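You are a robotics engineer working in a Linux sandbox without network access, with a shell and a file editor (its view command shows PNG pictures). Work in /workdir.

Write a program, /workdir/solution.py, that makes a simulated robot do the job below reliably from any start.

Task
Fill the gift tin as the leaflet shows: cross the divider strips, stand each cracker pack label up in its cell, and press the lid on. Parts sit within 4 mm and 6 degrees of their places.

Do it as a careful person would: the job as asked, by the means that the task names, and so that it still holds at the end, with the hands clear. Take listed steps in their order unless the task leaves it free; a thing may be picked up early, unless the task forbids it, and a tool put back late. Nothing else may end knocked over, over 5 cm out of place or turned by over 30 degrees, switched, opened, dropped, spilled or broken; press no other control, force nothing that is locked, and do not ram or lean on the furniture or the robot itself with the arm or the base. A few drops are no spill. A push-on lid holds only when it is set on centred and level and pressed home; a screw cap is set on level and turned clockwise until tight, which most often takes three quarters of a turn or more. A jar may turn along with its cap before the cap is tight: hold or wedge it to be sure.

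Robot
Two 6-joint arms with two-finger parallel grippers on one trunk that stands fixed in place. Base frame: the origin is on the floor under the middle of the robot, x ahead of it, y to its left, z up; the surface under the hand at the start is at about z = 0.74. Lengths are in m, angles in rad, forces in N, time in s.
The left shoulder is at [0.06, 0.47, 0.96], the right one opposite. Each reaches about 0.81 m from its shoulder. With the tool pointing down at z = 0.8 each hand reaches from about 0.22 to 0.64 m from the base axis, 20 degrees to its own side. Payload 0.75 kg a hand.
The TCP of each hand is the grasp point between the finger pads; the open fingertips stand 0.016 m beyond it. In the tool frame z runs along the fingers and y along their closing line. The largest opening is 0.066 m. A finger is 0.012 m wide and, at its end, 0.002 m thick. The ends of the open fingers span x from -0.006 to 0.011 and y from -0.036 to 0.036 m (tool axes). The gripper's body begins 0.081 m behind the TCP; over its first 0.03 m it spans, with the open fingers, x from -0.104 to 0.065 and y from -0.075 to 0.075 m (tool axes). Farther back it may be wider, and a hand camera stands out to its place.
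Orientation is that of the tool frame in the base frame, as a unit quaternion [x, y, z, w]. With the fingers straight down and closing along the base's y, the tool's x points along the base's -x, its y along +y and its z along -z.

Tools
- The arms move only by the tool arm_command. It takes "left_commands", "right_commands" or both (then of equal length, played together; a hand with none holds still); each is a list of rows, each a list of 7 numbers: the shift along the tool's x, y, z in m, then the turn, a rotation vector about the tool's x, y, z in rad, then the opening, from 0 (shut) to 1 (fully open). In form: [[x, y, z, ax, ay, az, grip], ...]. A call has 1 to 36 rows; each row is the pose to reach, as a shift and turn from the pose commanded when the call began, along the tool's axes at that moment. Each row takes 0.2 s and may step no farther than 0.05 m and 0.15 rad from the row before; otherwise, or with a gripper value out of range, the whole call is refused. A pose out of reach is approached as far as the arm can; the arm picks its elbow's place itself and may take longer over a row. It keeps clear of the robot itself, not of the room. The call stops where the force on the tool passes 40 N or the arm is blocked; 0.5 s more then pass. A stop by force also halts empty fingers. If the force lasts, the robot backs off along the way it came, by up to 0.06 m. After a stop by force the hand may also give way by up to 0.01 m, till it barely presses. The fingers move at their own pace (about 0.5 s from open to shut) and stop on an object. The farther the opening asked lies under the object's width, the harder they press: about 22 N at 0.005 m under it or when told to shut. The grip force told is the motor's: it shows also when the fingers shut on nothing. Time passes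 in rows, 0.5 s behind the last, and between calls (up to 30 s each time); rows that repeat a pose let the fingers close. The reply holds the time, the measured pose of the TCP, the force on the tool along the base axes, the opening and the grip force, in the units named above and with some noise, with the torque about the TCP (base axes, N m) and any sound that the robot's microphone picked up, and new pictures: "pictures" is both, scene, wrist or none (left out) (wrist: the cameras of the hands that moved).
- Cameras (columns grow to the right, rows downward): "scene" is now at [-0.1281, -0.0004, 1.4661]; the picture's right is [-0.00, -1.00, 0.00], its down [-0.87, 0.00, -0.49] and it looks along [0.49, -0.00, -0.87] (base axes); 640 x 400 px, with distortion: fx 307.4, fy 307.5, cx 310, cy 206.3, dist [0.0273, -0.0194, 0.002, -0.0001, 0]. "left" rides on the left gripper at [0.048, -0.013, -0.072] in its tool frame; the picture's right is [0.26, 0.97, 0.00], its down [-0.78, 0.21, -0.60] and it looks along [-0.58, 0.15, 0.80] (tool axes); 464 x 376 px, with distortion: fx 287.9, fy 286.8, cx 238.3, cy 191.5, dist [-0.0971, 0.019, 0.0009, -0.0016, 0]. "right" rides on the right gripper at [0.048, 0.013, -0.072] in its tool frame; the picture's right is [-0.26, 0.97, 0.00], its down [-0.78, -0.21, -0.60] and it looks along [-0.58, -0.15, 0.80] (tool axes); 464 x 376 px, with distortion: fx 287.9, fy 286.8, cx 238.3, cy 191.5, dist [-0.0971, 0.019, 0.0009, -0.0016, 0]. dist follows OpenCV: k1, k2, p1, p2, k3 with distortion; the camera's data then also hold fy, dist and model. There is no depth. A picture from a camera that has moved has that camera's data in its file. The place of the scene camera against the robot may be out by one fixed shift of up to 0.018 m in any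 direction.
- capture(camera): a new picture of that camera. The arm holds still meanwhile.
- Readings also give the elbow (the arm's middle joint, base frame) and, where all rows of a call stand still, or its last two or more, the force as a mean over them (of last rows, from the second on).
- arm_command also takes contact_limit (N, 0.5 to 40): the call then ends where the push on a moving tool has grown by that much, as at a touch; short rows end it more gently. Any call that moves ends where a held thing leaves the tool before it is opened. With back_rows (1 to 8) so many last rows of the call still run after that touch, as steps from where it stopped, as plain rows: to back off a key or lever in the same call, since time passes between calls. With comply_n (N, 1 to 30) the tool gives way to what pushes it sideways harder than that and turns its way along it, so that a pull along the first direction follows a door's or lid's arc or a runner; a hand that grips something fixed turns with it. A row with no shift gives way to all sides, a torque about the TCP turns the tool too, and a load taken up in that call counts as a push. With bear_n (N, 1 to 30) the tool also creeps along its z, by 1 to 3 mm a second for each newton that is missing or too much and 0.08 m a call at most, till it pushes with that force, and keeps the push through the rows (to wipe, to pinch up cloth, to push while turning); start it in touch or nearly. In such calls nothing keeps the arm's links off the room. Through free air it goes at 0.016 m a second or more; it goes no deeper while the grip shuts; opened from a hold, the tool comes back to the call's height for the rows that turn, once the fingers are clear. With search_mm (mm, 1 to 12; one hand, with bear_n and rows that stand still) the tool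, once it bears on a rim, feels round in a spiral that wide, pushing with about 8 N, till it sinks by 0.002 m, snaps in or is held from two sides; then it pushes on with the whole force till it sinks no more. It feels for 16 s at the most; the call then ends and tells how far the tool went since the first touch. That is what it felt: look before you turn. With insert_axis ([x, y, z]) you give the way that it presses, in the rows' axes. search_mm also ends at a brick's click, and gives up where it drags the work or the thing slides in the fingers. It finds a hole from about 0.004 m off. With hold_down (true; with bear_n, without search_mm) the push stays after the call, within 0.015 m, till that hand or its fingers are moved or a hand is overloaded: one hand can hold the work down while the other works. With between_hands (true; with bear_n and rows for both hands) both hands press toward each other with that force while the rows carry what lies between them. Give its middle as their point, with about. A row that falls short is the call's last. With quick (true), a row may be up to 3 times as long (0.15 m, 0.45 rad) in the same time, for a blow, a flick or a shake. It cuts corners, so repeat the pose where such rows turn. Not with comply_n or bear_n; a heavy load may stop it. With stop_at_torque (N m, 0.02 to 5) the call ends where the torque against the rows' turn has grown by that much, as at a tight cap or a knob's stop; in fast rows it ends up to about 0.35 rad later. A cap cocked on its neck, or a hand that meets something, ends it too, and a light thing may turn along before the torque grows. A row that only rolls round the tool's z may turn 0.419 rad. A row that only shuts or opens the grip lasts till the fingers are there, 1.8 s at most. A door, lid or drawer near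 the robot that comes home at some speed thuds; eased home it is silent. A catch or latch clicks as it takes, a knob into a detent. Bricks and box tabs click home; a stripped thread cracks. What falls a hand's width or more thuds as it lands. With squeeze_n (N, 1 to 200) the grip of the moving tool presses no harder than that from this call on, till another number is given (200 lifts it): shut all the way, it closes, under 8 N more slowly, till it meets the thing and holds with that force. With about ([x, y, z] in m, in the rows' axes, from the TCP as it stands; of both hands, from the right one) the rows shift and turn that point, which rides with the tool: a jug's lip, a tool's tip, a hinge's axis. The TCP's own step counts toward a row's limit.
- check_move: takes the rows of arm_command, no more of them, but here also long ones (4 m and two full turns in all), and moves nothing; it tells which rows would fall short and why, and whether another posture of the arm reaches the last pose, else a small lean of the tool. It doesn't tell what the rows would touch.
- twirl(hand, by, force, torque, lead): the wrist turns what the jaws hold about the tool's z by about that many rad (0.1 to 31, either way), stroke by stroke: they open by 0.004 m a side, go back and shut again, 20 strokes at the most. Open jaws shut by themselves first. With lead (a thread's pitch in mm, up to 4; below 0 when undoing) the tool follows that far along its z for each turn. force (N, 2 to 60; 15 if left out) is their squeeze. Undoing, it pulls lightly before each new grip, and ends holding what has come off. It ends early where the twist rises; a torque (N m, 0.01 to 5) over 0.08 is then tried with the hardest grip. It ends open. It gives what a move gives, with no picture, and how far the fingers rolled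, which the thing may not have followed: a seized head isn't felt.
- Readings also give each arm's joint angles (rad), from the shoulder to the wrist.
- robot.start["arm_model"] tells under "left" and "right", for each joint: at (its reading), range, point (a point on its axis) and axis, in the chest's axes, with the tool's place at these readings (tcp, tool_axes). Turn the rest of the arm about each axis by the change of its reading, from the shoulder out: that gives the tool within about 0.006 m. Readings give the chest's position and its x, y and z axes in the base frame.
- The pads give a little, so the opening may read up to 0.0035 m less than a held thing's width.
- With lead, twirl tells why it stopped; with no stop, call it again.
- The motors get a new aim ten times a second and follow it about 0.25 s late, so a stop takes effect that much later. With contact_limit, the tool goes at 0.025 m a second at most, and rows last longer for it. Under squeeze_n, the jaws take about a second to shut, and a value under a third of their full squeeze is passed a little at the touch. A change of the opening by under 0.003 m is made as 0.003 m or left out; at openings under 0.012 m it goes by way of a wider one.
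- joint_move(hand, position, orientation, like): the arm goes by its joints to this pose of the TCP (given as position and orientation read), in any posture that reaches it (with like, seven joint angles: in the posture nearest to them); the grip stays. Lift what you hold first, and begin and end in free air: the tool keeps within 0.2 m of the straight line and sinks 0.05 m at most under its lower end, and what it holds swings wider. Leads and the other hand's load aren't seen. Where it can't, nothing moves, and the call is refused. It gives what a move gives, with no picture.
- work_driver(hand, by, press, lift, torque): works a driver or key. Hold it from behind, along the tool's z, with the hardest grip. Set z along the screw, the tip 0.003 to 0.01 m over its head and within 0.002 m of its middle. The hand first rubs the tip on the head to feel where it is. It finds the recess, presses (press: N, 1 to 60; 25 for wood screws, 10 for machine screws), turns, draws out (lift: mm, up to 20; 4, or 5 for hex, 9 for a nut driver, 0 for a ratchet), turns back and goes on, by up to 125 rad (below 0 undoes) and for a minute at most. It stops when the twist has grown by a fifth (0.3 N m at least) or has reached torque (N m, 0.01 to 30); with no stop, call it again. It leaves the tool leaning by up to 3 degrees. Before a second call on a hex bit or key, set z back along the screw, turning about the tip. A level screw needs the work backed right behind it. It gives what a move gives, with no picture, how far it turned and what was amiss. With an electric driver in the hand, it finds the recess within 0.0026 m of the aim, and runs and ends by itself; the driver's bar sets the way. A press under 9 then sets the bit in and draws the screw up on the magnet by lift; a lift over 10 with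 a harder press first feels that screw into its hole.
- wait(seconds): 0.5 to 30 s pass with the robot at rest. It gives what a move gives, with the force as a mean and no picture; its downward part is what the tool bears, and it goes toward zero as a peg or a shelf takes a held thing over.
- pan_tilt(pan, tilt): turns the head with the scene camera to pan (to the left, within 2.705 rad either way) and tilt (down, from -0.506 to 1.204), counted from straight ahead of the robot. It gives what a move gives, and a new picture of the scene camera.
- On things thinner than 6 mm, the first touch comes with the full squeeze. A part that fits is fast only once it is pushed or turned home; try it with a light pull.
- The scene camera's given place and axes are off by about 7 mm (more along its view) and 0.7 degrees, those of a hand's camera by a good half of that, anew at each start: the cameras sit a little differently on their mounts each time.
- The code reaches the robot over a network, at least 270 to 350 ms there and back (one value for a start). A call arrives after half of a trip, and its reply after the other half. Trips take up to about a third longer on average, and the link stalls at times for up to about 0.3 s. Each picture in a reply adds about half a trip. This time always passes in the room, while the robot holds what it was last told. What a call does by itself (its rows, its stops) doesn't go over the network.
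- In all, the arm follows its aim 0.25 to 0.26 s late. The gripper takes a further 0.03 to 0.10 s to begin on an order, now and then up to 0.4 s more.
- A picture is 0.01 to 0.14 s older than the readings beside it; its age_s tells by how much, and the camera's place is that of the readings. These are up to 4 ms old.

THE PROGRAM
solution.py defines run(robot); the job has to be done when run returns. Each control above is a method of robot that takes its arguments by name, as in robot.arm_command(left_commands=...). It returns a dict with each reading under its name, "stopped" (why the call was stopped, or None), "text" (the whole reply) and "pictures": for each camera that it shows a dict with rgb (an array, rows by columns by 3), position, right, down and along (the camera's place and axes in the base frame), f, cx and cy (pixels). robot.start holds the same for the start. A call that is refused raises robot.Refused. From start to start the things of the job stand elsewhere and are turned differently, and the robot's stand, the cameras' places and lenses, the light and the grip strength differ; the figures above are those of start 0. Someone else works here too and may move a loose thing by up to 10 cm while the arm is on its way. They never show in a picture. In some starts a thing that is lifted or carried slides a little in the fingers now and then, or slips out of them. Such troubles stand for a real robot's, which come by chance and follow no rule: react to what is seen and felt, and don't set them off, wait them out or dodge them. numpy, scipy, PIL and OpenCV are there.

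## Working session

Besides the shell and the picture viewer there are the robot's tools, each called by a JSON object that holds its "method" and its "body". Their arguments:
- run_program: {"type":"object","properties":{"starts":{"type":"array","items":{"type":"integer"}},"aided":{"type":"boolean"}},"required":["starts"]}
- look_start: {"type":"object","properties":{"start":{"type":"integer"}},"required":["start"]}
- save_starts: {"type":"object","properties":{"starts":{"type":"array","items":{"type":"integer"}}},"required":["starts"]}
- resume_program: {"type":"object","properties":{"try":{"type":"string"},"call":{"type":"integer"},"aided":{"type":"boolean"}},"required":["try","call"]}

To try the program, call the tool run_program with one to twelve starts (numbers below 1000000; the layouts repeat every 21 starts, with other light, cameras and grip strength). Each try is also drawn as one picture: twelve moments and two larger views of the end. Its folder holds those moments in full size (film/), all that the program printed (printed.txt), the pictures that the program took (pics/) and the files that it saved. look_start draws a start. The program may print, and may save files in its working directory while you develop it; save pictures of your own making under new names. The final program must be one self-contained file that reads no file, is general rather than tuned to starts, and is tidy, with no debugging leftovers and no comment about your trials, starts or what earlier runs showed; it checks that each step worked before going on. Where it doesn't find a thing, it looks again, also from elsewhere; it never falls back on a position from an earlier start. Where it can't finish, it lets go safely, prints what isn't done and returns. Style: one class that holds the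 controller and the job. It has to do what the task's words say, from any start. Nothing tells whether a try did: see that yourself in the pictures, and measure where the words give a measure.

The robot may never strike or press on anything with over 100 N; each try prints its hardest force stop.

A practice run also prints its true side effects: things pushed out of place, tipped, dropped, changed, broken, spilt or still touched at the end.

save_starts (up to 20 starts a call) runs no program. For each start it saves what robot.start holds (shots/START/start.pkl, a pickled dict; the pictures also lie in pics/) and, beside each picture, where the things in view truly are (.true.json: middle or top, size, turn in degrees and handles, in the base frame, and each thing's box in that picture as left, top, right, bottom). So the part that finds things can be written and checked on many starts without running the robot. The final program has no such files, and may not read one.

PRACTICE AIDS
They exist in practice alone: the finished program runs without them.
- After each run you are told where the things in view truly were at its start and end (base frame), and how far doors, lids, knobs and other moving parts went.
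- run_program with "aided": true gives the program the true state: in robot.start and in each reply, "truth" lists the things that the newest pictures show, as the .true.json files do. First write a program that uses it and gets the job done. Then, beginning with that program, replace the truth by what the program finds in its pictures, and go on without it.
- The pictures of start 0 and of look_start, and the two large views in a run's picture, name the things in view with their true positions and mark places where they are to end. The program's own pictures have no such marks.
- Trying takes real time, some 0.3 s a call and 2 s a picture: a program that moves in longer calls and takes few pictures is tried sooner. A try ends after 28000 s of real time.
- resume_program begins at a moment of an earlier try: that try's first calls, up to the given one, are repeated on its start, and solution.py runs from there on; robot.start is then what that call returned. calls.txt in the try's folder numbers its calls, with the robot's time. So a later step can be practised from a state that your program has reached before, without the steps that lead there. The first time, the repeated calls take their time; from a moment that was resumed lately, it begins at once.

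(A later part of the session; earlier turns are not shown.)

```bash
cd /workdir && cat src/c_models.py src/c_survey.py
```

```text
# The things of the job.
TABLE = 0.74
TIN_OUTER, TIN_INNER, TIN_HEIGHT, TIN_FLOOR = 0.08875, 0.08675, 0.064, 0.004
LID_HALF, LID_HEIGHT, LID_BORDER, LID_SEATED, LID_ON_BLOCK = 0.093, 0.017, 0.078, 0.068, 0.063
QUARTERS = [frame(turn(Z, k * np.pi / 2)) for k in range(4)]
BRIGHT, WARM, PALE = np.array([[0.5, 0.4, 0.1], [0.7, 0.3, -0.6], [-0.3, 0, 1.1]])
FINGER = np.array([[15.28, 17.29, -20], [7.83, 2.46, 16], [6.5, 0, 16.5], [-2.17, 0, 16.5], [-18.38, 4.38, -30]]) / 1000
SEAM = [0.08525, 0.0063]


def finger_edges(opening):
    """The outline of both fingers as their own camera sees it, in the tool frame."""
    found = []
    for side in (1, -1):
        p = (FINGER + [0, opening / 2, 0]) * [1, side, 1]
        found += [edge(p[1] + 0.06 * (p[0] - p[1]), p[0], X, BRIGHT, spacing=0.002),
                  edge(p[2] - 0.002 * X, p[3] + 0.002 * X, Z, BRIGHT, spacing=0.001),
                  edge(p[3] + 0.06 * (p[4] - p[3]), p[4], -X, BRIGHT, spacing=0.0025)]
    return np.vstack(found)


def finger_wedges(mount, opening):
    """For each finger, the planes through the camera that bound it."""
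    wedges = []
    for side in (1, -1):
        p = carry(inv(mount), (FINGER + [0, opening / 2, 0]) * [1, side, 1])
        planes = np.cross(p[:-1], p[1:])
        wedges.append(planes / norm(planes, axis=1, keepdims=True) * np.sign(planes @ p.mean(0))[:, None])
    return wedges


TIN_OUTLINE = np.array([quarter[:3, :3] @ [TIN_OUTER, y * TIN_OUTER, 0] for quarter in QUARTERS for y in np.linspace(-1, 1, 25)])


def lid_edges(eye):
    """The lid's edges that show from `eye`; its frame lies in the middle of its top."""
    found = []
    for quarter in QUARTERS:
        drop = -LID_HEIGHT if eye @ quarter[:3, 0] > LID_HALF else 0
        found += [moved(quarter, edge([LID_BORDER, -0.076, 0], [LID_BORDER, 0.076, 0], X, WARM, True)),
                  moved(quarter, edge([LID_HALF, -0.084, drop], [LID_HALF, 0.084, drop], X, BRIGHT, spacing=0.014))]
    return np.vstack(found)


STRIP_HALF, STRIP_HEIGHT, RACK_PITCH, RACK_TOP = 0.086, 0.034, 0.034, 0.042


def rack_edges(eye, strips=range(4)):
    """The top edges of the strips that stand in the rack; its frame lies on the table, x along the strips."""
    found = []
    for k in strips:
        y = (1.5 - k) * RACK_PITCH
        found.append(edge([-0.08, y, RACK_TOP], [0.08, y, RACK_TOP], Y, BRIGHT, True))
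        for end in (-1, 1):
            found.append(edge([end * STRIP_HALF, y, 0.016], [end * STRIP_HALF, y, 0.036], -end * X, np.array([1.2, -0.6, 0.3])))
    return np.vstack(found)


def strip_edges(eye):
    """The outline of a strip against a darker ground; its frame lies in the middle of its top edge."""
    side = 0.001 * np.sign(eye[1])
    found = [edge([-0.08, y, z], [0.08, y, z], toward, BRIGHT, spacing=0.005)
             for y, z, toward in ((-side, 0, -Z), (side, -STRIP_HEIGHT, Z))]
    found += [edge([end * STRIP_HALF, 0, -0.005], [end * STRIP_HALF, 0, -0.029], -end * X, BRIGHT, spacing=0.002)
              for end in (-1, 1)]
    return np.vstack(found)


CELL = 0.0586
BETWEEN_STRIPS = ((-0.08, -0.038), (-0.021, 0.021), (0.038, 0.08))
SEATS = [QUARTERS[int(k < 2)] @ shift([0, (-1) ** k * CELL / 2, TIN_FLOOR + STRIP_HEIGHT]) for k in range(4)]
CELLS = {"shrimp": [(0, 0)], "seaweed": [(1, 0), (0, 1), (0, -1), (-1, 0)], "soy": [(1, 1), (1, -1), (-1, 1), (-1, -1)]}
PACK_RADIUS, PACK_HEIGHT, LABEL_RADIUS, PATCH_RADIUS = 0.0245, 0.054, 0.0102, 0.0200


def open_to_view(points, eye, seated, cells):
    """Which points in the tin show from `eye`, past its walls, its strips and the packs in these cells."""
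    def at_height(height):
        return points + (eye - points) * np.maximum(height - points[:, 2:], 0) / (eye[2] - points[:, 2:])

    seen = np.abs(at_height(TIN_HEIGHT)[:, :2]).max(1) < TIN_INNER - 0.002
    for seat in SEATS[:seated]:
        low, high = (carry(inv(seat), at_height(height))[:, 1] for height in (0, seat[2, 3] + 0.002))
        seen &= (low * high > 0) & (np.minimum(abs(low), abs(high)) > 0.003)
    for cell, height in product(cells, np.linspace(0, TIN_FLOOR + PACK_HEIGHT, 5)):
        seen &= norm(at_height(height)[:, :2] - np.multiply(cell, CELL), axis=1) > PACK_RADIUS + 0.002
    return seen


def tin_edges(eye, seated=0, cells=()):
    """The tin's edges that show from `eye`; its frame lies in the middle of its underside."""
    outer, inner, end, spacing = [], [], 0.082, np.clip(0.025 * norm(eye), 0.004, 0.007)
    for quarter in QUARTERS:
        def across(x, z, *kind, span=(-end, end)):
            return moved(quarter, edge([x, span[0], z], [x, span[1], z], *kind, spacing=spacing))

        beyond = eye @ quarter[:3, 0]
        if beyond < TIN_INNER - 0.012:
            outer.append(across((TIN_INNER + TIN_OUTER) / 2, TIN_HEIGHT, X, -BRIGHT, True))
        elif beyond > TIN_OUTER + 0.012:
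            outer += [across(TIN_INNER, TIN_HEIGHT, -X, WARM), across(TIN_OUTER, 0.001, X, BRIGHT)]
        else:
            outer.append(across(TIN_OUTER, TIN_HEIGHT * (beyond < TIN_OUTER), X, BRIGHT))
        inner += [across(*SEAM, X, -BRIGHT, True, span=span) for span in BETWEEN_STRIPS]
    inner = np.vstack(inner)
    return np.vstack([*outer, inner[open_to_view(inner[:, :3], eye, seated, cells)]])


def foot_edges(eye):
    """The foot of the tin's walls, which is all that shows of it under the lid."""
    foot = edge([TIN_OUTER, -0.082, 0.001], [TIN_OUTER, 0.082, 0.001], X, BRIGHT, spacing=0.005)
    return np.vstack([foot[:0]] + [moved(quarter, foot) for quarter in QUARTERS
                                   if eye @ quarter[:3, 0] > LID_HALF + 0.15 * eye[2]])


def seat_edges(eye, seat, cells=()):
    """The far top edge of the strip in this seat, in the tin's frame."""
    side = np.sign(carry(inv(SEATS[seat]), eye)[1])
    top = np.vstack([moved(SEATS[seat], edge([start, -0.001 * side, 0], [stop, -0.001 * side, 0], side * Y, PALE, spacing=0.004))
                     for start, stop in BETWEEN_STRIPS])
    return top[open_to_view(top[:, :3], eye, 0, cells)]


# Colours as multiples of the table's.
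GREEN = np.array([140, 157, 140], np.float32)
FLAVOURS = {"shrimp": (1.51, 0.93, 1.08), "seaweed": (0.57, 0.82, 0.51), "soy": (0.93, 0.5, 0.33)}
PRINT, LABEL, CRACKER = (1.05, 0.88, 0.89), (1.56, 1.33, 1.37), (1.27, 0.95, 0.74)


def pack_edges(flavour):
    """The rings on a pack's top; its frame lies in their middle."""
    rings = np.vstack([ring(LABEL_RADIUS, unit(np.subtract(FLAVOURS[flavour], LABEL)), 24),
                       ring(PATCH_RADIUS, unit(np.subtract(CRACKER, FLAVOURS[flavour])), 48)])
    return lambda eye: rings


def box_points(half_x, half_y, height):
    return np.array(list(product((-half_x, 0, half_x), (-half_y, 0, half_y), (0, -height))))


SHAPES = {"strip": box_points(STRIP_HALF, 0.001, STRIP_HEIGHT), "lid": box_points(LID_HALF, LID_HALF, LID_HEIGHT),
          "pack": np.vstack([ring(PACK_RADIUS, Z, 12)[:, :3] - depth * Z for depth in (0, PACK_HEIGHT)])}


def pack_hold(lean, short=0.0):
    """The tool's pose (frame of a pack's top) that takes the pack just under its top, so far short of its middle."""
    return pinch(shift([-short * np.sign(lean), 0, -PACK_GRIP_DEPTH]), lean)


def lid_hold(slant, flip, pitch):
    """The tool's pose (lid's frame) at the edge on its x: one finger on the top, the other's flat tip under the skirt."""
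    along, up, inset = turn(Y, -pitch) @ -X, turn(Y, -pitch) @ Z, 0.0055 - 0.003 * abs(slant)
    gap = LID_HEIGHT / np.cos(pitch) + inset * np.tan(pitch)
    tips = upright([LID_HALF, 0, -LID_HEIGHT], slant) @ frame(axes(along, flip * up), up * gap / 2 + inset * along)
    return tips @ shift([-0.0025, 0, -0.016])


def lid_hooked(quarter, slope, overshoot=0.0, height=0.0):
    """The lid's pose (tin's frame) with the side at `quarter` lifted and the far side down over the rim."""
    hinge = shift([-TIN_OUTER - overshoot, 0, TIN_HEIGHT + 0.003 + height])
    return QUARTERS[quarter] @ hinge @ frame(turn(Y, -slope)) @ shift([TIN_OUTER, 0, 0])


SHADES = {"table": (0.93, 0.93, 0.93), "navy": (0.4, 0.42, 0.66), "gold": (1.16, 0.94, 0.76), "card": (1.2, 1.03, 1.11),
          "wood": (0.85, 0.6, 0.45), "dark": (0.4, 0.35, 0.38), "leaf": (0.6, 0.8, 0.55)}


def tints(view):
    """The picture in multiples of the table's colour."""
    pixels = view.rgb[::3, ::3].reshape(-1, 3)
    red, green, blue = pixels.T
    table = pixels[(green > 1.04 * red) & (green < 1.35 * red) & (blue > 0.8 * green) & (blue < green) & (green > 70)]
    return view.rgb / (np.median(table, 0) if len(table) > 300 else GREEN)


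def whiteness(view):
    """The view with pale card made bright and all that is coloured made dark."""
    colours = tints(view) * GREEN
    white = 2 * colours.min(2, keepdims=True) - colours.max(2, keepdims=True)
    return Record(**{**vars(view), "rgb": white.repeat(3, 2)})


def level_grid(centre, half, cell, height):
    steps = [np.arange(-round(extent / cell), round(extent / cell) + 1) * cell for extent in np.broadcast_to(half, 2)]
    x, y = np.meshgrid(centre[0] + steps[0], centre[1] + steps[1], indexing="ij")
    return np.stack([x, y, np.full_like(x, height)], -1)


def peaks(scores, grid, least, apart):
    """The highest places of a map, best first, each at least `apart` from those before it."""
    scores, found = scores.copy(), []
    while scores.max() > least and len(found) < 12:
        best = np.unravel_index(scores.argmax(), scores.shape)
        found.append((float(scores[best]), best))
        scores[norm(grid - grid[best], axis=-1) < apart] = -np.inf
    return found


def label_scores(image, flavour, cell, blur):
    """How much each place of a top-down picture looks like the middle of a pack's top."""
    steps = np.arange(-0.03, 0.0301, cell)
    radius = np.hypot(*np.meshgrid(steps, steps))
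    rings = np.array([PRINT, LABEL, FLAVOURS[flavour], CRACKER, (1, 1, 1)], np.float32)
    pattern = cv2.GaussianBlur(rings[np.digitize(radius, [0.0048, LABEL_RADIUS, PATCH_RADIUS, 0.0235])], (0, 0), blur / cell)
    mask = (radius < 0.0225).astype(np.float32) / np.sum(radius < 0.0225)
    colour = (pattern * mask[..., None]).sum((0, 1))
    pattern = pattern - colour
    mean = cv2.filter2D(image, -1, mask)
    variance = (cv2.filter2D(image ** 2, -1, mask) - mean ** 2).sum(2)
    match = sum(cv2.filter2D(image[..., c], -1, pattern[..., c] * mask) for c in range(3))
    match /= np.sqrt(np.maximum(variance, 0.01) * (pattern ** 2 * mask[..., None]).sum())
    cast = norm(mean / np.maximum(mean.mean(2, keepdims=True), 0.1) - colour / colour.mean(), axis=2)
    return match - 2 * np.maximum(cast - 0.06, 0)


def find_packs(view, camera, centre, half, height, least=0.52):
    """The packs whose tops lie at this height, within `half` of `centre`, best first."""
    cell, blur = (0.0015, 0.002) if view.camera == "scene" else (0.001, 0.001)
    grid = level_grid(centre, np.add(half, 0.025), cell, height)
    points = carry(inv(camera), grid)
    image = sample(tints(view), project(view, points))
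    scores = np.array([label_scores(image, flavour, cell, blur) for flavour in FLAVOURS])
    best = np.where(in_sight(view, points, 0) & np.all(np.abs(grid - centre)[..., :2] <= half, -1), scores.max(0), -1)
    return [Record(flavour=list(FLAVOURS)[scores[:, i, j].argmax()], top=grid[i, j], score=score)
            for score, (i, j) in peaks(best, grid, least, 0.042)]


def hue(colour):
    """The direction in which a colour departs from white, which glare doesn't change."""
    return unit(colour - unit(LABEL) * (unit(LABEL) @ colour))


def flavour_at(view, top):
    """The flavour whose colour the pack with its top at this pose (camera frame) shows around its label."""
    points = carry(top, ring((LABEL_RADIUS + PATCH_RADIUS) / 2, Z, 24)[:, :3])
    colour = np.mean(sample(tints(view), project(view, points[in_sight(view, points, 0)])), 0)
    return max(FLAVOURS, key=lambda flavour: hue(colour) @ hue(FLAVOURS[flavour]))


def shade_shares(image):
    """For each pixel, how far it belongs to each of the SHADES."""
    def features(colour):
        brightness = np.maximum(colour.mean(-1, keepdims=True), 0.05)
        return np.concatenate([colour / brightness, 0.15 * np.log(brightness)], -1)
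    gaps = ((features(image)[..., None, :] - features(np.array(list(SHADES.values()), np.float32))) ** 2).sum(-1)
    weights = np.exp((gaps.min(-1, keepdims=True) - gaps) / 0.004)
    return weights / weights.sum(-1, keepdims=True)


def square(x, y):
    return np.maximum(np.abs(x), np.abs(y))


# What each thing looks like from the head: (height, where in its own frame, weights of the shades there).
LOOKS = {
    "tin": [(TIN_HEIGHT, lambda x, y: square(x, y) < 0.082, {"gold": 0.4, "card": 0.2, "wood": 0.2, "leaf": 0.2, "navy": -0.6}),
            (0.052, lambda x, y: (abs(x + TIN_OUTER) < 0.003) & (abs(y) < 0.088), {"navy": 0.25}),
            (0.022, lambda x, y: (abs(x + TIN_OUTER) < 0.003) & (abs(y) < 0.088), {"navy": 0.15}),
            (TIN_HEIGHT, lambda x, y: (abs(square(x, y) - 0.099) < 0.006) & (x > -0.08), {"table": 0.2})],
    "lid": [(0.056, lambda x, y: abs(square(x, y) - 0.075) < 0.02, {"navy": 1.0}),
            (0.056, lambda x, y: (abs(square(x, y) - 0.105) < 0.008) & (x > -0.08), {"navy": -0.5})],
    "rack": [(0.01, lambda x, y: (abs(x) < 0.07) & (abs(y) < 0.06), {"wood": 0.9, "card": 0.2, "gold": 0.3}),
             (0.03, lambda x, y: (abs(x) < STRIP_HALF) & (abs(abs(abs(y) - RACK_PITCH) - RACK_PITCH / 2) < 0.003),
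              {"card": 0.5, "table": -0.2}),
             (0.0, lambda x, y: abs(np.maximum(abs(x) - 0.105, abs(y) - 0.08)) < 0.008, {"table": 0.2})],
}
ROUGHLY = scatter(0.007, [0.015, 0.015, 0.06])
BENCH_MIDDLE, BENCH_HALF = np.array([0.48, -0.02, 0]), np.array([0.31, 0.6])


def outlines(view, camera, thing, model, last_yaw):
    """Rough poses at which the thing may stand on the table, best first, each turned as little from `last_yaw` as can be."""
    def misfit(pose):
        fit = fit_model(view, inv(camera) @ pose, model, ROUGHLY)
        return -fit.merit if fit else np.inf

    cell, image = 0.004, shade_shares(tints(view))
    x, y = np.moveaxis(level_grid((0, 0), 0.16, cell, 0)[..., :2], -1, 0)
    period = np.pi if thing == "rack" else np.pi / 2
    yaws = np.arange(-period / 2, period / 2, 0.07)
    scores = 0
    for height, where, weights in LOOKS[thing]:
        grid = level_grid(BENCH_MIDDLE, BENCH_HALF, cell, TABLE + height)
        shaded = image @ np.array([weights.get(shade, 0) for shade in SHADES], np.float32)
        shaded = sample(shaded, project(view, carry(inv(camera), grid)))
        masks = [where(x * np.cos(yaw) + y * np.sin(yaw), y * np.cos(yaw) - x * np.sin(yaw)) for yaw in yaws]
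        scores += np.array([cv2.filter2D(shaded, -1, mask / mask.sum(), borderType=cv2.BORDER_CONSTANT) for mask in masks])
    found = peaks(scores.max(0), grid, max(0.3, 0.75 * scores.max()), 0.03)[:3]
    yaws = last_yaw + wrap(yaws - last_yaw, period)
    return sorted((upright([*grid[i, j, :2], TABLE + LID_ON_BLOCK * (thing == "lid")], yaws[scores[:, i, j].argmax()])
                   for _, (i, j) in found), key=misfit)
```

```bash
cd /workdir && cat src/d_core.py
```

```text
# Where each unknown lies in the calibration filter's state.
SLOTS = {"left": slice(0, 15), "right": slice(15, 30), "scene": slice(30, 36),
         "tin": slice(36, 40), "rack": slice(40, 44), "lid": slice(44, 48), "pack": slice(48, 52)}
CLEAR_HEIGHT, PLATE_EDGE, PLATE_TOP, SEALER_EDGE = 0.82, 0.172, 0.833, 0.58
BLOCK_HALF, RACK_HALF = 0.045, np.array([STRIP_HALF, 0.062])
PACK_GRIP_DEPTH, PACK_LIFT, PACK_RELEASE, PACK_SQUEEZE = 0.006, 0.078, 0.0535, 12
STRIP_GRIP_DEPTH, STRIP_LIFT, STRIP_ASKEW, LID_CARRY = 0.017, 0.072, 0.28, 0.895
MOST_SETBACKS = 6
SHUT = 0.0005
GRIP_WIDTHS = {"strip": (SHUT, 0.005), "wall": (SHUT, 0.006), "pack": (0.044, 0.052), "lid": (0.015, 0.028)}


class GiftTinJob:
    """Controls both arms and the cameras, and does the job with them."""

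    def __init__(self, robot):
        self.robot = robot
        self.reading = robot.start
        self.aim = {hand: self.joints(hand) for hand in HANDS}
        self.adrift = {hand: np.inf for hand in HANDS}
        self.opening = {hand: WIDEST for hand in HANDS}
        lag = np.array([[0, 0, 2.2, 0], [0, -2.9, 3.5, 1.6], [0, -2.3, 3, 1], [0, -7, 2.5, 1],
                        [0, -4, 3, 1], [0, 0, 3, 0]]) / 1000
        doubt = np.array([[0.5, 0, 1, 0], [2, 0.4, 2, 0.3], [1, 0.4, 1.5, 0.2], [1, 2, 1, 1],
                          [1, 2, 1, 1], [1, 0, 1, 0]]) / 1000
        self.lag = {hand: lag.copy() for hand in HANDS}
        self.lag_spread = {hand: np.array([np.diag(row ** 2) for row in doubt]) for hand in HANDS}
        self.mount = {hand: camera_mount(hand) for hand in HANDS}
        self.mount_fits = {hand: [] for hand in HANDS}
        arm = [0.025, 0.012, 0.012, 0.04, 0.035, 0.035] + [0.004] * 6 + [0.003] * 3
        self.state = np.zeros(52)
        self.spread = np.diag(np.array(arm + arm + [0.012] * 6 + [0.001] * 16) ** 2)
        self.load = {hand: None for hand in HANDS}
        self.scene = None
        self.block = None
        self.berth = None
        self.packs = []
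        self.racked = list(range(4))
        self.slots_up = {}
        self.seated = 0
        self.filled = {}
        self.covered = False
        self.snapped = False
        self.closed = False
        self.setbacks = 0
        self.random = np.random.default_rng(0)

    def call(self, control, **arguments):
        """Uses one of the robot's controls, keeps its readings and listens for the lid."""
        self.reading = {**self.reading, **getattr(self.robot, control)(**arguments)}
        self.snapped |= "snap" in self.reading["text"]

    # The arms.

    def joints(self, hand):
        """The joint angles as read, refined by the finer reading of the tool's position."""
        q = np.delete(self.reading[hand + "_joint angles"], 2)
        slopes = jacobian(hand, q)[:3]
        miss = self.reading[hand + "_position"] - links(hand, q)[0][:3, 3]
        return q + slopes.T @ np.linalg.solve(slopes @ slopes.T + 0.04 * np.eye(3), miss)

    def arm_base(self, hand, state):
        return shift(SHOULDER[hand]) @ twist(state[SLOTS[hand]][6:12]) @ shift(-SHOULDER[hand])

    def tool(self, hand, q=None, state=None):
        """Where the tool truly is at joint readings q, as far as the calibration tells."""
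        state = self.state if state is None else state
        q = self.joints(hand) if q is None else q
        return self.arm_base(hand, state) @ links(hand, q + state[SLOTS[hand]][:6])[0]

    def solve(self, hand, pose, near=None, margin=0.0):
        """The joint readings at which the tool truly is at `pose`, or None."""
        q = joints_for(hand, inv(self.arm_base(hand, self.state)) @ pose, near)
        q = None if q is None else q - self.state[SLOTS[hand]][:6]
        return q if within_limits(q, margin) else None

    def lag_terms(self, hand, q, heading):
        torques = weight_torques(hand, q)
        return np.column_stack([np.ones(6), torques, heading, heading * np.abs(torques)])

    def lead(self, hand, q, heading):
        """The command that brings the soft joints to q against their weight and friction."""
        return q + (self.lag[hand] * self.lag_terms(hand, q, heading)).sum(1)

    def learn_lag(self, hand, aim, heading):
        q = self.joints(hand)
        noises = np.array([1.2, 1.5, 3, 3, 3, 3]) / 1000
        for joint, terms in enumerate(self.lag_terms(hand, q, heading)):
            miss = aim[joint] - q[joint] - self.lag[hand][joint] @ terms
            if abs(heading[joint]) == 1 and abs(miss) < 0.015:
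                spread = self.lag_spread[hand][joint] + np.diag([0.0003, 0, 0.0003, 0]) ** 2
                gain = spread @ terms / (terms @ spread @ terms + noises[joint] ** 2)
                self.lag[hand][joint] += gain * miss
                self.lag_spread[hand][joint] = spread - np.outer(gain, terms @ spread)

    def jump(self, hand, q):
        """Goes to q by the robot's own joint move, after which the commanded pose is known exactly."""
        aim = self.lead(hand, q, np.zeros(6))
        pose = links(hand, aim)[0]
        self.call("joint_move", hand=hand, position=pose[:3, 3].tolist(), like=np.insert(aim, 2, 0).tolist(),
                  orientation=Rotation.from_matrix(pose[:3, :3]).as_quat().tolist())
        self.aim[hand], self.adrift[hand] = aim, 0

    def send(self, hand, aims, **options):
        """Commands these joint angles one after the other; tells whether all of them were run."""
        steps = [self.aim[hand]]
        for aim in aims:
            step = untwist(inv(links(hand, steps[-1])[0]) @ links(hand, aim)[0])
            count = int(max(norm(step[:3]) / 0.04, norm(step[3:]) / 0.12)) + 1
            steps += list(np.linspace(steps[-1], aim, count + 1)[1:])
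        steps = steps[1:]
        while steps:
            origin, rows = inv(links(hand, self.aim[hand])[0]), []
            while steps and len(rows) < 36 and (not rows or norm(rows[-1][3:6]) < 1.9):
                self.aim[hand] = steps.pop(0)
                rows.append([*untwist(origin @ links(hand, self.aim[hand])[0]).tolist(), self.opening[hand] / WIDEST])
            self.call("arm_command", **{hand + "_commands": rows}, **options)
            self.adrift[hand] += 1
            if self.reading["stopped"] or "out of reach" in self.reading["text"]:
                self.aim[hand], self.adrift[hand] = self.joints(hand), np.inf
                return False
        return True

    def follow(self, hand, path, free=True, **options):
        """Takes the joints along `path`, leading each by its friction, and leaves them at rest."""
        path = np.vstack([self.joints(hand), path])
        headings = np.clip(np.gradient(path, axis=0) * len(path) / 0.002, -1, 1)
        aims = [self.lead(hand, q, heading) for q, heading in zip(path, headings)]
        done = self.send(hand, aims + [aims[-1]] * 2 + [self.lead(hand, path[-1], np.zeros(6))], **options)
        if done and free and self.adrift[hand] < np.inf:
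            self.learn_lag(hand, aims[-1], headings[-1])
        return done

    def route(self, hand, poses, near=None, margin=0.0):
        """The joint readings that take the tool through these poses, or None where the arm can't follow."""
        path = []
        for pose in poses:
            near = self.solve(hand, pose, near, margin)
            if near is None or (path and np.abs(near - path[-1]).max() > 0.8):
                return None
            path.append(near)

    def settle(self, hand, pose, tolerance, free):
        """Corrects the tool's pose until it lies within `tolerance` of `pose`."""
        for _ in range(5):
            miss = untwist(inv(pose) @ self.tool(hand))
            if norm(miss[:2]) < tolerance and abs(miss[2]) < 1.5 * tolerance and norm(miss[3:]) < 14 * tolerance:
                break
            self.glide(hand, pose, free=free)

    def glide(self, hand, pose, step=0.012, tolerance=None, free=True):
        """Moves the tool in a straight line to `pose`, by `step` a row."""
        start = self.tool(hand)
        change = untwist(inv(start) @ pose)
        shares = eased(max(norm(change[:3]), 0.2 * norm(change[3:])) / step)
        path = self.route(hand, between(start, pose, shares), self.joints(hand))
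        require(path is not None, f"the {hand} arm can't reach along its way")
        require(self.follow(hand, path, free), f"the {hand} arm was stopped")
        if tolerance:
            self.settle(hand, pose, tolerance, free)

    def work_down(self, hand, pose):
        """Lowers the tool to `pose` in short steps, each correcting the last; tells whether nothing caught."""
        drift, miss = np.zeros(3), (self.tool(hand) - pose)[:3, 3]
        while miss[2] > 0.0025:
            goal = max(-0.0015, miss[2] - (0.006 if miss[2] > 0.02 else 0.009))
            self.glide(hand, shift(goal * Z - drift) @ pose, 0.002, free=False)
            before, miss = miss, (self.tool(hand) - pose)[:3, 3]
            drift = np.clip(drift + 0.6 * miss * [1, 1, 0], -0.0015, 0.0015)
            if before[2] - miss[2] < 0.0012:
                break
        return miss[2] < 0.004

    def body(self, hand):
        """Points on the hand and on what it holds, in the tool frame."""
        load, points = self.load[hand], hand_points(WIDEST)
        return np.vstack([points, carry(load.pose, SHAPES[load.kind])]) if load else points

    def altitude(self, pose, body):
        """How far the body at `pose` stays above the height that clears all things on the table."""
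        points = carry(pose, body)
        beside = (points[:, 0] < PLATE_EDGE + 0.01) | (points[:, 1] > SEALER_EDGE)
        return (points[:, 2] - CLEAR_HEIGHT - 0.03 * beside).min()

    def swing(self, hand, q):
        """Goes to q along a straight line of the joints, arched so that the hand and its load stay high."""
        require(q is not None, f"the {hand} arm can't reach its goal")
        lift = np.eye(6)[1]
        if self.joints(hand)[4] * q[4] < 0:
            self.swing(hand, self.joints(hand) - 0.3 * lift)
            self.jump(hand, q - 0.35 * lift)
        start, body = self.joints(hand), self.body(hand)
        span = np.abs(q - start)
        if span.max() < 0.02:
            return
        shares = eased(max(span[3:].max() / 0.11, span[:3].max() / 0.06))
        least = min(0.01, *(self.altitude(self.tool(hand, end), body) for end in (start, q))) - 0.002
        for arch in np.arange(0, 0.7, 0.04):
            path = start + np.outer(shares, q - start) - arch * np.outer(np.sin(np.pi * shares), lift)
            if min(self.altitude(self.tool(hand, step), body) for step in path) >= least:
                break
        require(self.follow(hand, path), f"the {hand} arm was stopped")
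        if self.adrift[hand] > 12:
            self.jump(hand, q)

    def squeeze(self, hand, opening, force=200):
        self.opening[hand] = opening
        self.send(hand, [self.aim[hand]] * (3 if force == 200 else 7), squeeze_n=force)
        return self.reading[hand + "_opening"]

    def parking(self, hand):
        return joints_for(hand, frame(axes(-Z, Y), [0.3, -0.47 * SIDE[hand], 1.05]))

    def park(self, hand):
        self.swing(hand, self.parking(hand))

    # The cameras and their calibration.

    def picture(self, camera):
        self.call("capture", camera=camera)
        return self.view(camera, self.reading)

    def view(self, camera, reading):
        view = view_of(reading["pictures"][camera])
        view.camera = camera
        if camera in HANDS:
            view.q, opening = self.joints(camera), reading[camera + "_opening"]
            if opening > WIDEST - 0.002 and len(self.mount_fits[camera]) < 5:
                self.calibrate_mount(view, opening)
            view.hidden = finger_wedges(self.mount[camera], opening)
        else:
            view.hidden = [shadow(carry(inv(self.camera(view)), list(product((0, PLATE_EDGE), (-0.6, 0.6), [PLATE_TOP]))))]
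        for hand in set(HANDS) - {camera}:
            parts = [carry(inv(self.camera(view)) @ self.tool(hand), part) for part in hand_parts(reading[hand + "_opening"])]
            view.hidden += [shadow(part) for part in parts if part[:, 2].min() > 0.03]
        return view

    def behind_loads(self, view):
        """The view without what the hands' loads hide."""
        loads = [carry(inv(self.camera(view)) @ self.tool(hand) @ load.pose, SHAPES[load.kind])
                 for hand, load in self.load.items() if load]
        shadows = [shadow(points) for points in loads if points[:, 2].min() > 0.01]
        return Record(**{**vars(view), "hidden": view.hidden + shadows})

    def calibrate_mount(self, view, opening):
        """Finds how the camera sits on the gripper from the outline of the fingers."""
        built = camera_mount(view.camera)
        spread = adjoint(built) @ scatter(0.004, 0.005) @ adjoint(built).T
        fit = fit_model(view, inv(built), lambda eye: finger_edges(opening), spread)
        if fit and fit.share > 0.7:
            fits = self.mount_fits[view.camera]
            fits.append((fit.merit, untwist(inv(fit.pose @ built))))
            self.mount[view.camera] = built @ twist(max(fits, key=lambda entry: entry[0])[1])

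    def camera(self, view, state=None):
        state = self.state if state is None else state
        errors = state[SLOTS[view.camera]]
        if view.camera == "scene":
            return view.stated @ twist(errors)
        return self.tool(view.camera, view.q, state) @ frame(turn(errors[12:])) @ self.mount[view.camera]

    def place(self, thing, state=None):
        values = (self.state if state is None else state)[SLOTS[thing]]
        return upright(values[:3], values[3])

    def loosen(self, thing, position, yaw, pose=None):
        """Tells the filter that the thing may have moved by so much, or that it now lies about at `pose`."""
        slot = SLOTS[thing]
        if pose is not None:
            self.state[slot] = [*pose[:3, 3], yaw_of(pose)]
            self.spread[slot, :] = self.spread[:, slot] = 0
        self.spread[slot, slot] += np.diag([position, position, 0 if pose is None else 0.0004, yaw]) ** 2

    def expected(self, view, thing, state):
        """The thing's pose as the camera should see it, and how that depends on the filter's state."""
        pose = inv(self.camera(view, state)) @ self.place(thing, state)
        slopes = np.zeros((6, len(state)))
        for index in np.r_[SLOTS[view.camera], SLOTS[thing]]:
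            other = state + 1e-5 * np.eye(len(state))[index]
            slopes[:, index] = untwist(inv(self.camera(view, other) @ pose) @ self.place(thing, other)) / 1e-5
        return pose, slopes

    def see(self, view, thing, model, share=0.6, rough=None):
        """Fits the thing's edges in the picture and corrects its place and the calibration by that.

        With `rough`, the thing is sought anew about that pose, as this view has it.
        """
        guess, slopes = self.expected(view, thing, self.state)
        if rough is not None:
            guess = inv(self.camera(view)) @ rough
        lever = adjoint(inv(guess))
        play = lever @ scatter(0.0004, 0.002) @ lever.T
        spread = 1.5 * slopes @ self.spread @ slopes.T + 2 * play + scatter([0.003, 0.003, 0.0005], [0.002, 0.002, 0.02])
        fit = fit_model(view, guess, model, spread if rough is None else ROUGHLY)
        if fit is None or fit.share < share or fit.hits.sum() < 20:
            return None
        if rough is not None:
            self.loosen(thing, 0.1, 0.1, rough)
            guess, slopes = self.expected(view, thing, self.state)
        noise = inv(fit.information / 6 + 10 * np.eye(6)) + play
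        miss = untwist(inv(guess) @ fit.pose)
        if miss @ np.linalg.solve(slopes @ self.spread @ slopes.T + noise, miss) > 20:
            self.loosen(thing, 0.01, 0.05)
        state = self.state
        for _ in range(3):
            guess, slopes = self.expected(view, thing, state)
            gain = self.spread @ slopes.T @ inv(slopes @ self.spread @ slopes.T + noise)
            state = self.state + gain @ (untwist(inv(guess) @ fit.pose) + slopes @ (state - self.state))
        self.state, self.spread = state, self.spread - gain @ slopes @ self.spread
        self.spread = (self.spread + self.spread.T) / 2
        return fit

    def see_load(self, view, hand, model, spread, share=0.6):
        """Fits the hand's load in the picture and corrects how it lies in the hand."""
        to_camera = inv(self.camera(view)) @ self.tool(hand)
        fit = fit_model(view, to_camera @ self.load[hand].pose, model, spread)
        if fit is None or fit.share < share or fit.hits.sum() < 20:
            return None
        self.load[hand].pose = inv(to_camera) @ fit.pose
        return fit

    def viewpoint(self, hand, target, toward, distance, roll=None, avoid=()):
        """Joint angles at which the hand's camera looks at `target` from about the direction `toward`."""
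        now, choices = self.joints(hand), []
        offset = inv(self.mount[hand] @ frame(turn(X, 0.1)))
        for azimuth in np.arange(0, 2 * np.pi, np.pi / 8):
            for slant in (0.05, 0.3, 0.5, 0.7, 0.9, 1.05):
                side = turn(Z, azimuth) @ turn(Y, slant) @ Z
                for reach in distance * np.array([1, 1.25, 1.6]):
                    cost = 3 * norm(side - unit(toward)) + 2 * (reach / distance - 1) + 2 * self.whim()
                    choices += [(cost, side, reach)]
        best = (np.inf, None)
        for cost, side, reach in sorted(choices, key=lambda choice: choice[0]):
            if cost > best[0]:
                break
            for spin in np.arange(0, 2 * np.pi, np.pi / 8):
                pose = frame(axes(-side, turn(Z, spin) @ Y), target + side * reach) @ offset
                q = self.solve(hand, pose, margin=0.06)
                if q is None or q[4] < 0.25 or abs(q[3]) > 1.3 or pose[2, 2] > -0.35:
                    continue
                body = carry(pose, hand_points(WIDEST))
                if self.altitude(pose, hand_points(WIDEST)) < 0.035 or (
                        len(avoid) and norm(body[:, None] - avoid, axis=2).min() < 0.06):
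                    continue
                total = cost + 0.3 * abs(q[3]) + 0.25 * abs(q[5] - (now[5] if roll is None else roll))
                best = min(best, (total, q), key=lambda entry: entry[0])
        return best[1]
```

```bash
cd /workdir && cat src/e_plan.py src/g_work.py src/z_run.py
```

```text
    # Planning.

    def whim(self):
        """A chance share of a plan's cost, by which a step that keeps failing is tried in other ways."""
        return self.random.uniform(0, 0.25 * max(0, self.setbacks - 1))

    def pack_tops(self, tin, but=None):
        loose = [pack.top for pack in self.packs if pack is not but]
        return loose + [self.cell_top(cell, tin) for cell in self.filled]

    def cell_top(self, cell, tin):
        return carry(tin, [cell[0] * CELL, cell[1] * CELL, TIN_FLOOR + PACK_HEIGHT])

    def headroom(self, poses, opening, margin, tin=None, tops=(), rack=True, lid=True):
        """How far the hand at these poses stays above all within `margin` of it; with no opening, but for its fingers."""
        hand = hand_points(opening) if opening else np.vstack(hand_parts(0)[1:])
        points = np.vstack([carry(pose, hand) for pose in poses])
        margin = np.tile(margin + 0.012 * (hand[:, 2] < -0.06), len(poses))

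        def gap(pose, half):
            return (np.abs(carry(inv(pose), points)[:, :2]) - half).max(1)

        zones = [(points[:, 0] - PLATE_EDGE, PLATE_TOP - TABLE), (SEALER_EDGE - points[:, 1], 0.1),
                 (0.33 - points[:, 1], 0.026), (gap(self.block, BLOCK_HALF), 0.06)]
        zones += [(norm(points[:, :2] - top[:2], axis=1) - PACK_RADIUS, top[2] - TABLE) for top in tops]
        if rack:
            zones.append((gap(self.place("rack"), RACK_HALF), RACK_TOP if self.racked else 0.02))
        if lid:
            zones.append((gap(self.place("lid"), LID_HALF), TIN_HEIGHT))
        if tin is not None:
            zones.append((np.maximum(gap(tin, TIN_OUTER), -gap(tin, TIN_INNER)), TIN_HEIGHT))
        return (points[:, 2] - TABLE - np.max([(gaps < margin) * height for gaps, height in zones], 0)).min()

    def strip_pose(self, strip):
        return self.place("rack") @ shift([0, (1.5 - strip) * RACK_PITCH, RACK_TOP])

    def plan_seat(self, held, seat, tin):
        """Which way round the right hand best sets a strip, held at `held`, into its seat."""
        plans = []
        for half_turn, askew in product(QUARTERS[::2], (STRIP_ASKEW, -STRIP_ASKEW)):
            pose, turned = (tin @ SEATS[seat] @ half_turn @ frame(turn(Z, angle)) @ inv(held) for angle in (0, askew))
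            path = self.route("right", [raised(pose, STRIP_LIFT), raised(turned, STRIP_LIFT), pose], margin=0.02)
            if path is not None and path[:, 4].min() > 0 and self.headroom([pose], 0.014, 0.003, tin) > 0.004:
                cost = strain(path) + 0.02 * np.abs(path[:, 5]).max()
                plans.append(Record(cost=cost, seat=SEATS[seat] @ half_turn, askew=askew))
        return min(plans, key=cost_of, default=None)

    def plan_strip(self, strip, seat, tin):
        """How the right hand holds a strip so that it reaches both the rack and the seat."""
        best = None
        choices = product((0, 0.012, -0.012, 0.047, -0.047), np.arange(-6, 7) * 0.1, (0, np.pi))
        for offset, lean, heading in sorted(choices, key=lambda choice: 8 * abs(choice[0]) + abs(choice[1])):
            cost = 8 * abs(offset) + abs(lean)
            if best and cost > best.cost:
                break
            hold = pinch(upright([offset, 0, -STRIP_GRIP_DEPTH], heading), lean)
            pose = self.strip_pose(strip) @ hold
            path = self.route("right", [hover(pose), pose, raised(pose, 0.08)])
            ending = path is not None and path[:, 4].min() > 0 and self.plan_seat(inv(hold), seat, tin)
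            if ending and self.headroom([pose], 0.024, 0.004, tin, self.pack_tops(tin), rack=False) > 0.004:
                cost += strain(path) + ending.cost + 0.02 * abs(path[0, 5])
                if not best or cost < best.cost:
                    best = Record(cost=cost, hold=hold)
        return best

    def plan_strips(self, tin, count):
        """The strips for the next `count` seats with their plans, chosen so that the hardest of them is easiest."""
        @cache
        def plan(strip, seat):
            return self.plan_strip(strip, seat, tin) if self.slots_up[strip] == (seat < 2) else None

        held = [self.plan_seat(load.pose, self.seated, tin) for load in self.load.values() if load and load.kind == "strip"]
        seats = range(self.seated + len(held), min(4, self.seated + count))
        best = Record(cost=np.inf, strips=None, plans=None)
        for strips in permutations(self.racked, len(seats)) if all(held) else ():
            if all(map(plan, strips[::-1], seats[::-1])):
                plans = held + list(map(plan, strips, seats))
                best = min(best, Record(cost=max(plan.cost for plan in plans), strips=strips, plans=plans), key=cost_of)
        return best

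    def pack_grips(self, top, hands, tin, tops, steepest=1.0):
        """The ways to take a pack whose top is at `top`, easiest first; the last ones stretch the arm to its limit."""
        leans = sorted(np.arange(-9, 10) * 0.11, key=lambda lean: abs(lean) + 0.3 * max(0, lean - 0.3))
        for lean, short in [(lean, 0) for lean in leans] + list(product((-0.88, 0.88, -0.99, 0.99), (0.004,))) + [(-0.99, 0.01), (0.99, 0.01)]:
            grips, hold = [], pack_hold(lean, short)
            for hand, bearing in product(hands if abs(lean) <= steepest else (), np.arange(0.5, 24) * np.pi / 12):
                heading = bearing + np.arctan2(*(top - SHOULDER[hand])[1::-1])
                pose = upright(top, heading) @ hold
                if norm(pose[:3, 3] - HAND * pose[:3, 2] - SHOULDER[hand]) > UPPER_ARM + FOREARM:
                    continue
                path = self.route(hand, [hover(pose), pose, raised(pose, PACK_LIFT)], margin=0 if short else 0.05)
                if path is None or path[:, 4].min() < (0.1 if short else 0.2):
                    continue
                margin = next((m for m in (0.014, 0.006) if self.headroom([pose], WIDEST, m, tin, tops) > 0.005), None)
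                if margin:
                    cost = abs(lean) + strain(path) + 0.03 * abs(path[0, 5]) + 0.2 * (margin < 0.01) + self.whim()
                    grips.append(Record(cost=cost, hand=hand, heading=heading, hold=hold, lean=lean))
            for hand in hands:
                yield from sorted((grip for grip in grips if grip.hand == hand), key=cost_of)[:1]

    def plan_drop(self, hand, held, top, tin, tops):
        """How the hand stands a pack, held at `held`, with its top at `top`, and from how high it lets go."""
        plans = []
        for heading in yaw_of(tin) + np.arange(16) * np.pi / 8:
            pose = upright(top, heading) @ inv(held)
            path = self.route(hand, [raised(pose, PACK_LIFT), pose], margin=0.04)
            if path is not None and path[:, 4].min() > 0.2:
                height = max(0.002, 0.0015 - self.headroom([pose], PACK_RELEASE, 0.002, tin, tops))
                outward = norm(carry(inv(tin) @ pose, self.mount[hand][:3, 3])[:2]) - norm(carry(inv(tin), top)[:2])
                cost = 70 * height + strain(path) + 0.03 * abs(path[0, 5]) + 2 * outward + 0.1
                if height < 0.018:
                    plans.append(Record(cost=cost + self.whim(), heading=heading, height=height))
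        return min(plans, key=cost_of, default=None)

    def plan_pack(self, top, cells, hands, tin, tops):
        """The best grip with which a pack goes straight from `top` into one of these cells."""
        best = None
        for grip in self.pack_grips(top, hands, tin, tops, steepest=0.6):
            if best and abs(grip.lean) > best.cost:
                break
            for cell in cells if grip.lean < 0.4 else ():
                drop = self.plan_drop(grip.hand, inv(grip.hold), self.cell_top(cell, tin), tin, tops)
                if drop and (not best or grip.cost + drop.cost < best.cost):
                    best = Record(cost=grip.cost + drop.cost, grip=grip, cell=cell)
        return best

    def bare_table(self, spot):
        """Whether the last picture from the head shows nothing but the table around this spot."""
        grid = level_grid(spot, 0.04, 0.008, TABLE)
        colours = sample(tints(self.scene), project(self.scene, carry(inv(self.camera(self.scene)), grid)))
        return shade_shares(colours)[..., 0].mean() > 0.93

    def plan_aside(self, pack, hands, way):
        """A grip and a free spot, off the tin's `way`, from which the pack is easy to put into the tin later."""
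        tops = self.pack_tops(way[0], but=pack)
        spots = level_grid((0.4, 0), (0.15, 0.48), 0.03, pack.top[2]).reshape(-1, 3)
        room = np.min([(np.abs(carry(inv(pose), spots)[:, :2]) - half).max(1) for pose, half in
                       [(pose, TIN_OUTER) for pose in way] + [(self.place("rack"), RACK_HALF), (self.place("lid"), LID_HALF)]]
                      + [norm(spots[:, :2] - top[:2], axis=1) - PACK_RADIUS for top in tops + [pack.top]], 0)
        costs = norm(spots[:, :2] - [0.3, 0.3], axis=1) - 2 * np.minimum(room, 0.075)
        spots = [spot for spot in spots[np.argsort(costs)][room[np.argsort(costs)] > 0.05] if self.bare_table(spot)]
        for grip in self.pack_grips(pack.top, hands, way[0], tops):
            for spot in spots:
                drop = self.plan_drop(grip.hand, inv(grip.hold), spot, way[0], tops)
                if drop and drop.height < 0.003 and self.plan_pack(spot, self.open_cells(pack.flavour), HANDS, way[-1], tops):
                    return Record(grip=grip, spot=spot)
        return None

    def in_the_way(self, poses, opening, but=None):
        """The loose packs that the hand would touch at these poses."""
        points = np.vstack([carry(pose, hand_points(opening)) for pose in poses])
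        low = points[points[:, 2] < TABLE + PACK_HEIGHT + 0.005, :2]
        return [pack for pack in self.packs if pack is not but and np.any(norm(low - pack.top[:2], axis=1) < PACK_RADIUS + 0.018)]

    def plan_cover(self, held, near, tin):
        """From which side the right hand, coming from the joint angles `near`, hooks the lid held at `held` over the tin."""
        plans, start = [], self.tool("right", near)
        for quarter, slope in product(range(4), (0.12, 0.18)):
            end = tin @ lid_hooked(quarter, slope) @ inv(held)
            away = shift(0.025 * (tin @ QUARTERS[quarter])[:3, 0]) @ end
            poses = between(start, raised(end, LID_CARRY - end[2, 3]), np.linspace(0, 1, 12)) + [end, away, raised(away, 0.08)]
            path = self.route("right", poses, near, 0.03)
            if path is not None and np.abs(path[:, 4]).min() > 0.2 and self.headroom([end, away], 0, 0.002, tin, lid=False) > 0.004:
                cost = strain(path) + 0.1 * np.abs(path[0] - path[-1]).sum() + 4 * (slope - 0.12)
                plans.append(Record(cost=cost, quarter=quarter, slope=slope))
        return min(plans, key=cost_of, default=None)

    def plan_lid(self, tin):
        """By which edge, and with which bend of the wrist, the right hand takes the lid to the tin."""
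        plans = []
        for quarter, slant, flip, pitch, roll in product(QUARTERS, (0, 0.3, -0.3, 0.6, -0.6), (1, -1), (0.3, 0.45), (0, np.pi)):
            hold = quarter @ lid_hold(slant, flip, pitch)
            pose = self.place("lid") @ hold
            away = shift(-0.03 * pose[:3, 2]) @ pose
            path = self.route("right", [raised(away, 0.08), away, pose, raised(pose, LID_CARRY - pose[2, 3])], roll * np.eye(6)[3], 0.03)
            if path is None or np.abs(path[:, 4]).min() < 0.2 or self.headroom([pose, away], 0, 0.002, tin) < 0.002:
                continue
            held = inv(lid_hold(slant, flip, 0))
            ending = self.plan_cover(held, path[-1], tin)
            if ending:
                cost = strain(path) + ending.cost + 0.4 * abs(slant) + 0.1 * (path[0, 4] < 0) + 2 * (pitch - 0.3)
                plans.append(Record(cost=cost + self.whim(), hold=hold, held=held, near=path[0]))
        return min(plans, key=cost_of, default=None)

    def awkwardness(self, tin, stages, limit):
        """How hard these stages of the job would be with the tin standing there; infinite beyond `limit`."""
        worst = self.plan_strips(tin, 4 if "strips" in stages else 1).cost if "strip" in stages else 0
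        if worst > limit:
            return np.inf
        holds = [inv(pack_hold(lean)) for lean in (0.11, 0.22)]
        for cell in (cell for flavour in CELLS for cell in self.open_cells(flavour) if "packs" in stages):
            if not any(self.plan_drop("left", held, self.cell_top(cell, tin), tin, []) for held in holds):
                return np.inf
        return worst if "lid" not in stages or self.plan_lid(tin) else np.inf

    def tin_room(self, tin):
        """The gap between the tin at this pose and the rack, the lid or the robot's plate."""
        rim = carry(tin, TIN_OUTLINE)
        gaps = [(np.abs(carry(inv(self.place(thing)), rim)[:, :2]) - half).max(1).min()
                for thing, half in (("rack", RACK_HALF), ("lid", LID_HALF))]
        return min(*gaps, rim[:, 0].min() - PLATE_EDGE)

    def plan_drag(self, way, hands):
        """By which wall a hand draws the tin along `way`, and which packs have to go first."""
        plans = []
        offsets, depth = ((CELL / 2, -CELL / 2), 0.002) if self.filled else ((0, 0.045, -0.045, 0.065, -0.065), 0.011)
        for offset, lean, heading in product(offsets, np.arange(-5, 6) * 0.17, (1, -1)):
            grip = pinch(upright([TIN_OUTER - 0.001, offset, TIN_HEIGHT - depth], heading * np.pi / 2), lean)
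            fingers = carry(grip, hand_parts(0.024)[0])
            if np.abs(fingers[fingers[:, 2] < TIN_HEIGHT + 0.003, 1]).max() > TIN_INNER - 0.005:
                continue
            for hand, quarter in product(hands, QUARTERS):
                poses = [tin @ quarter @ grip for tin in way]
                path = self.route(hand, [hover(poses[0])] + poses + [hover(poses[-1])], margin=0.05)
                if path is None or path[:, 4].min() < 0.2 or min(
                        self.headroom(poses, 0.024, 0.006), self.headroom(poses[:1], 0, 0.004, way[0])) < 0.005:
                    continue
                swept = self.in_the_way(poses, 0.024)
                swept += [pack for pack in self.packs if not any(pack is other for other in swept) and min(
                    norm(np.maximum(np.abs(carry(inv(tin), pack.top)[:2]) - TIN_OUTER, 0)) for tin in way[1:]) < PACK_RADIUS + 0.014]
                cost = abs(lean) + 3 * abs(offset) + strain(path) + len(swept) + self.whim()
                plans.append(Record(cost=cost, hand=hand, hold=quarter @ grip, blocking=swept))
        return min(plans, key=cost_of, default=None)

    def plan_way(self, stages):
        """Poses along which the tin comes to a spot that suits these stages of the job."""
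        def remoteness(spot):
            return norm(np.subtract(spot, (0.3, 0.01, 0)) * [3, 3, 0.5])

        tin, best = self.place("tin"), Record(cost=1.8, way=None)
        least = min(0.012, self.tin_room(tin) - 0.002)
        spots = product(np.arange(0.28, 0.36, 0.015), np.arange(-0.05, 0.14, 0.015), np.arange(-2, 4) * 0.14)
        for spot in sorted(spots, key=remoteness):
            goal = upright([*spot[:2], TABLE], spot[2])
            cost = remoteness(spot) + 15 * max(0, 0.025 - self.tin_room(goal))
            if cost > best.cost - 0.15 or self.tin_room(goal) < 0.013:
                continue
            shares = np.linspace(0, 1, 13)
            ways = ([shift(bulge * np.sin(np.pi * share) * Y) @ pose for pose, share in zip(between(tin, goal, shares), shares)]
                    for bulge in (0, 0.03, 0.06, -0.03))
            way = next((way for way in ways if min(map(self.tin_room, way)) >= least), None)
            cost += self.awkwardness(goal, stages, best.cost - cost) if way else np.inf
            if cost < best.cost:
                best = Record(cost=cost, way=way)
        return best.way

    def open_cells(self, flavour):
        return [cell for cell in CELLS[flavour] if cell not in self.filled]

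    # The job as a whole.

    def wake(self):
        """Takes both arms from where they start to their resting places and turns the head to the bench."""
        for hand in HANDS:
            self.view(hand, self.reading)
        self.call("pan_tilt", pan=0, tilt=1.0)
        for hand in HANDS:
            self.jump(hand, self.parking(hand))

    def withdraw(self, hand):
        """Takes the hand straight up and out of the way. It keeps a pack or a strip, but lays the lid back."""
        if self.load[hand]:
            self.send(hand, [self.aim[hand]] * 7)
            if self.reading[hand + "_opening"] < SHUT:
                self.load[hand] = None
            elif self.load[hand].kind == "lid":
                self.return_lid(hand)
        if not self.load[hand] and self.opening[hand] == 0:
            self.squeeze(hand, min(WIDEST, self.reading[hand + "_opening"] + 0.012))
        lack = 0.01 - self.altitude(self.tool(hand), self.body(hand))
        if lack > 0 and not self.load[hand] and self.tool(hand)[2, 2] > -0.5:
            self.glide(hand, self.tool(hand) @ shift(-0.03 * Z), 0.005, free=False)
        if lack > 0:
            inward = unit((SHOULDER[hand] - self.tool(hand)[:3, 3]) * [1, 1, 0])
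            goals = (shift(lack * (Z + slope * inward)) @ self.tool(hand) for slope in (0, 0.3, -0.3, 0.8))
            goal = next((goal for goal in goals if self.solve(hand, goal, self.joints(hand)) is not None), None)
            if goal is not None:
                self.glide(hand, goal, 0.006, free=False)
        if not self.load[hand]:
            self.opening[hand] = WIDEST
        self.park(hand)

    def withdraw_both(self, put_back=()):
        """Takes both hands out of the way; loads of the kinds in `put_back` go back to where they were taken."""
        for hand in sorted(HANDS, key=lambda hand: (hand != "left" or not self.holder("lid"), -self.tool(hand)[2, 3])):
            self.withdraw(hand)
        for hand in filter(None, map(self.holder, put_back)):
            self.set_down(hand, self.load[hand].home)
            self.park(hand)

    def next_step(self):
        flavour = next((flavour for flavour in CELLS if self.open_cells(flavour)), None)
        if self.seated < 4:
            self.bring_tin(["strip", "strips", "packs", "lid"])
            self.set_strip()
        elif flavour:
            self.bring_tin(["packs", "lid"])
            self.set_pack(flavour)
        elif self.covered:
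            self.press_lid()
        else:
            self.bring_tin(["lid"])
            self.check_filling()
            self.take_lid()
            self.lay_lid()

    def undone(self):
        """The parts of the job that are still to do."""
        return ([f"divider strip {seat + 1}" for seat in range(self.seated, 4)]
                + [f"a {flavour} pack" for flavour in CELLS for _ in self.open_cells(flavour)]
                + ["laying the lid on"] * (not self.covered) + ["pressing the lid home"] * (not self.closed))

    def attempt(self, *steps):
        """Runs the steps one after the other; tells whether they all went well."""
        try:
            for step in steps:
                step()
        except (RuntimeError, self.robot.Refused) as setback:
            print(f"Setback: {setback}.")
            return False
        return True

    def work(self):
        going, fewest = self.attempt(self.wake, self.look_over), np.inf
        while not self.closed and self.setbacks < MOST_SETBACKS:
            if len(self.undone()) < fewest:
                fewest, self.setbacks = len(self.undone()), 0
            if going:
                going = self.attempt(self.next_step)
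            else:
                self.setbacks += 1
                going = self.attempt(lambda: self.withdraw_both(["pack"] * (self.setbacks > 1)), self.look_over)
        any(self.attempt(lambda: self.withdraw_both(["pack", "strip"])) for _ in range(3))
        print("The tin is filled and closed." if self.closed else f"Not done: {', '.join(self.undone())}.")


def run(robot):
    GiftTinJob(robot).work()
```

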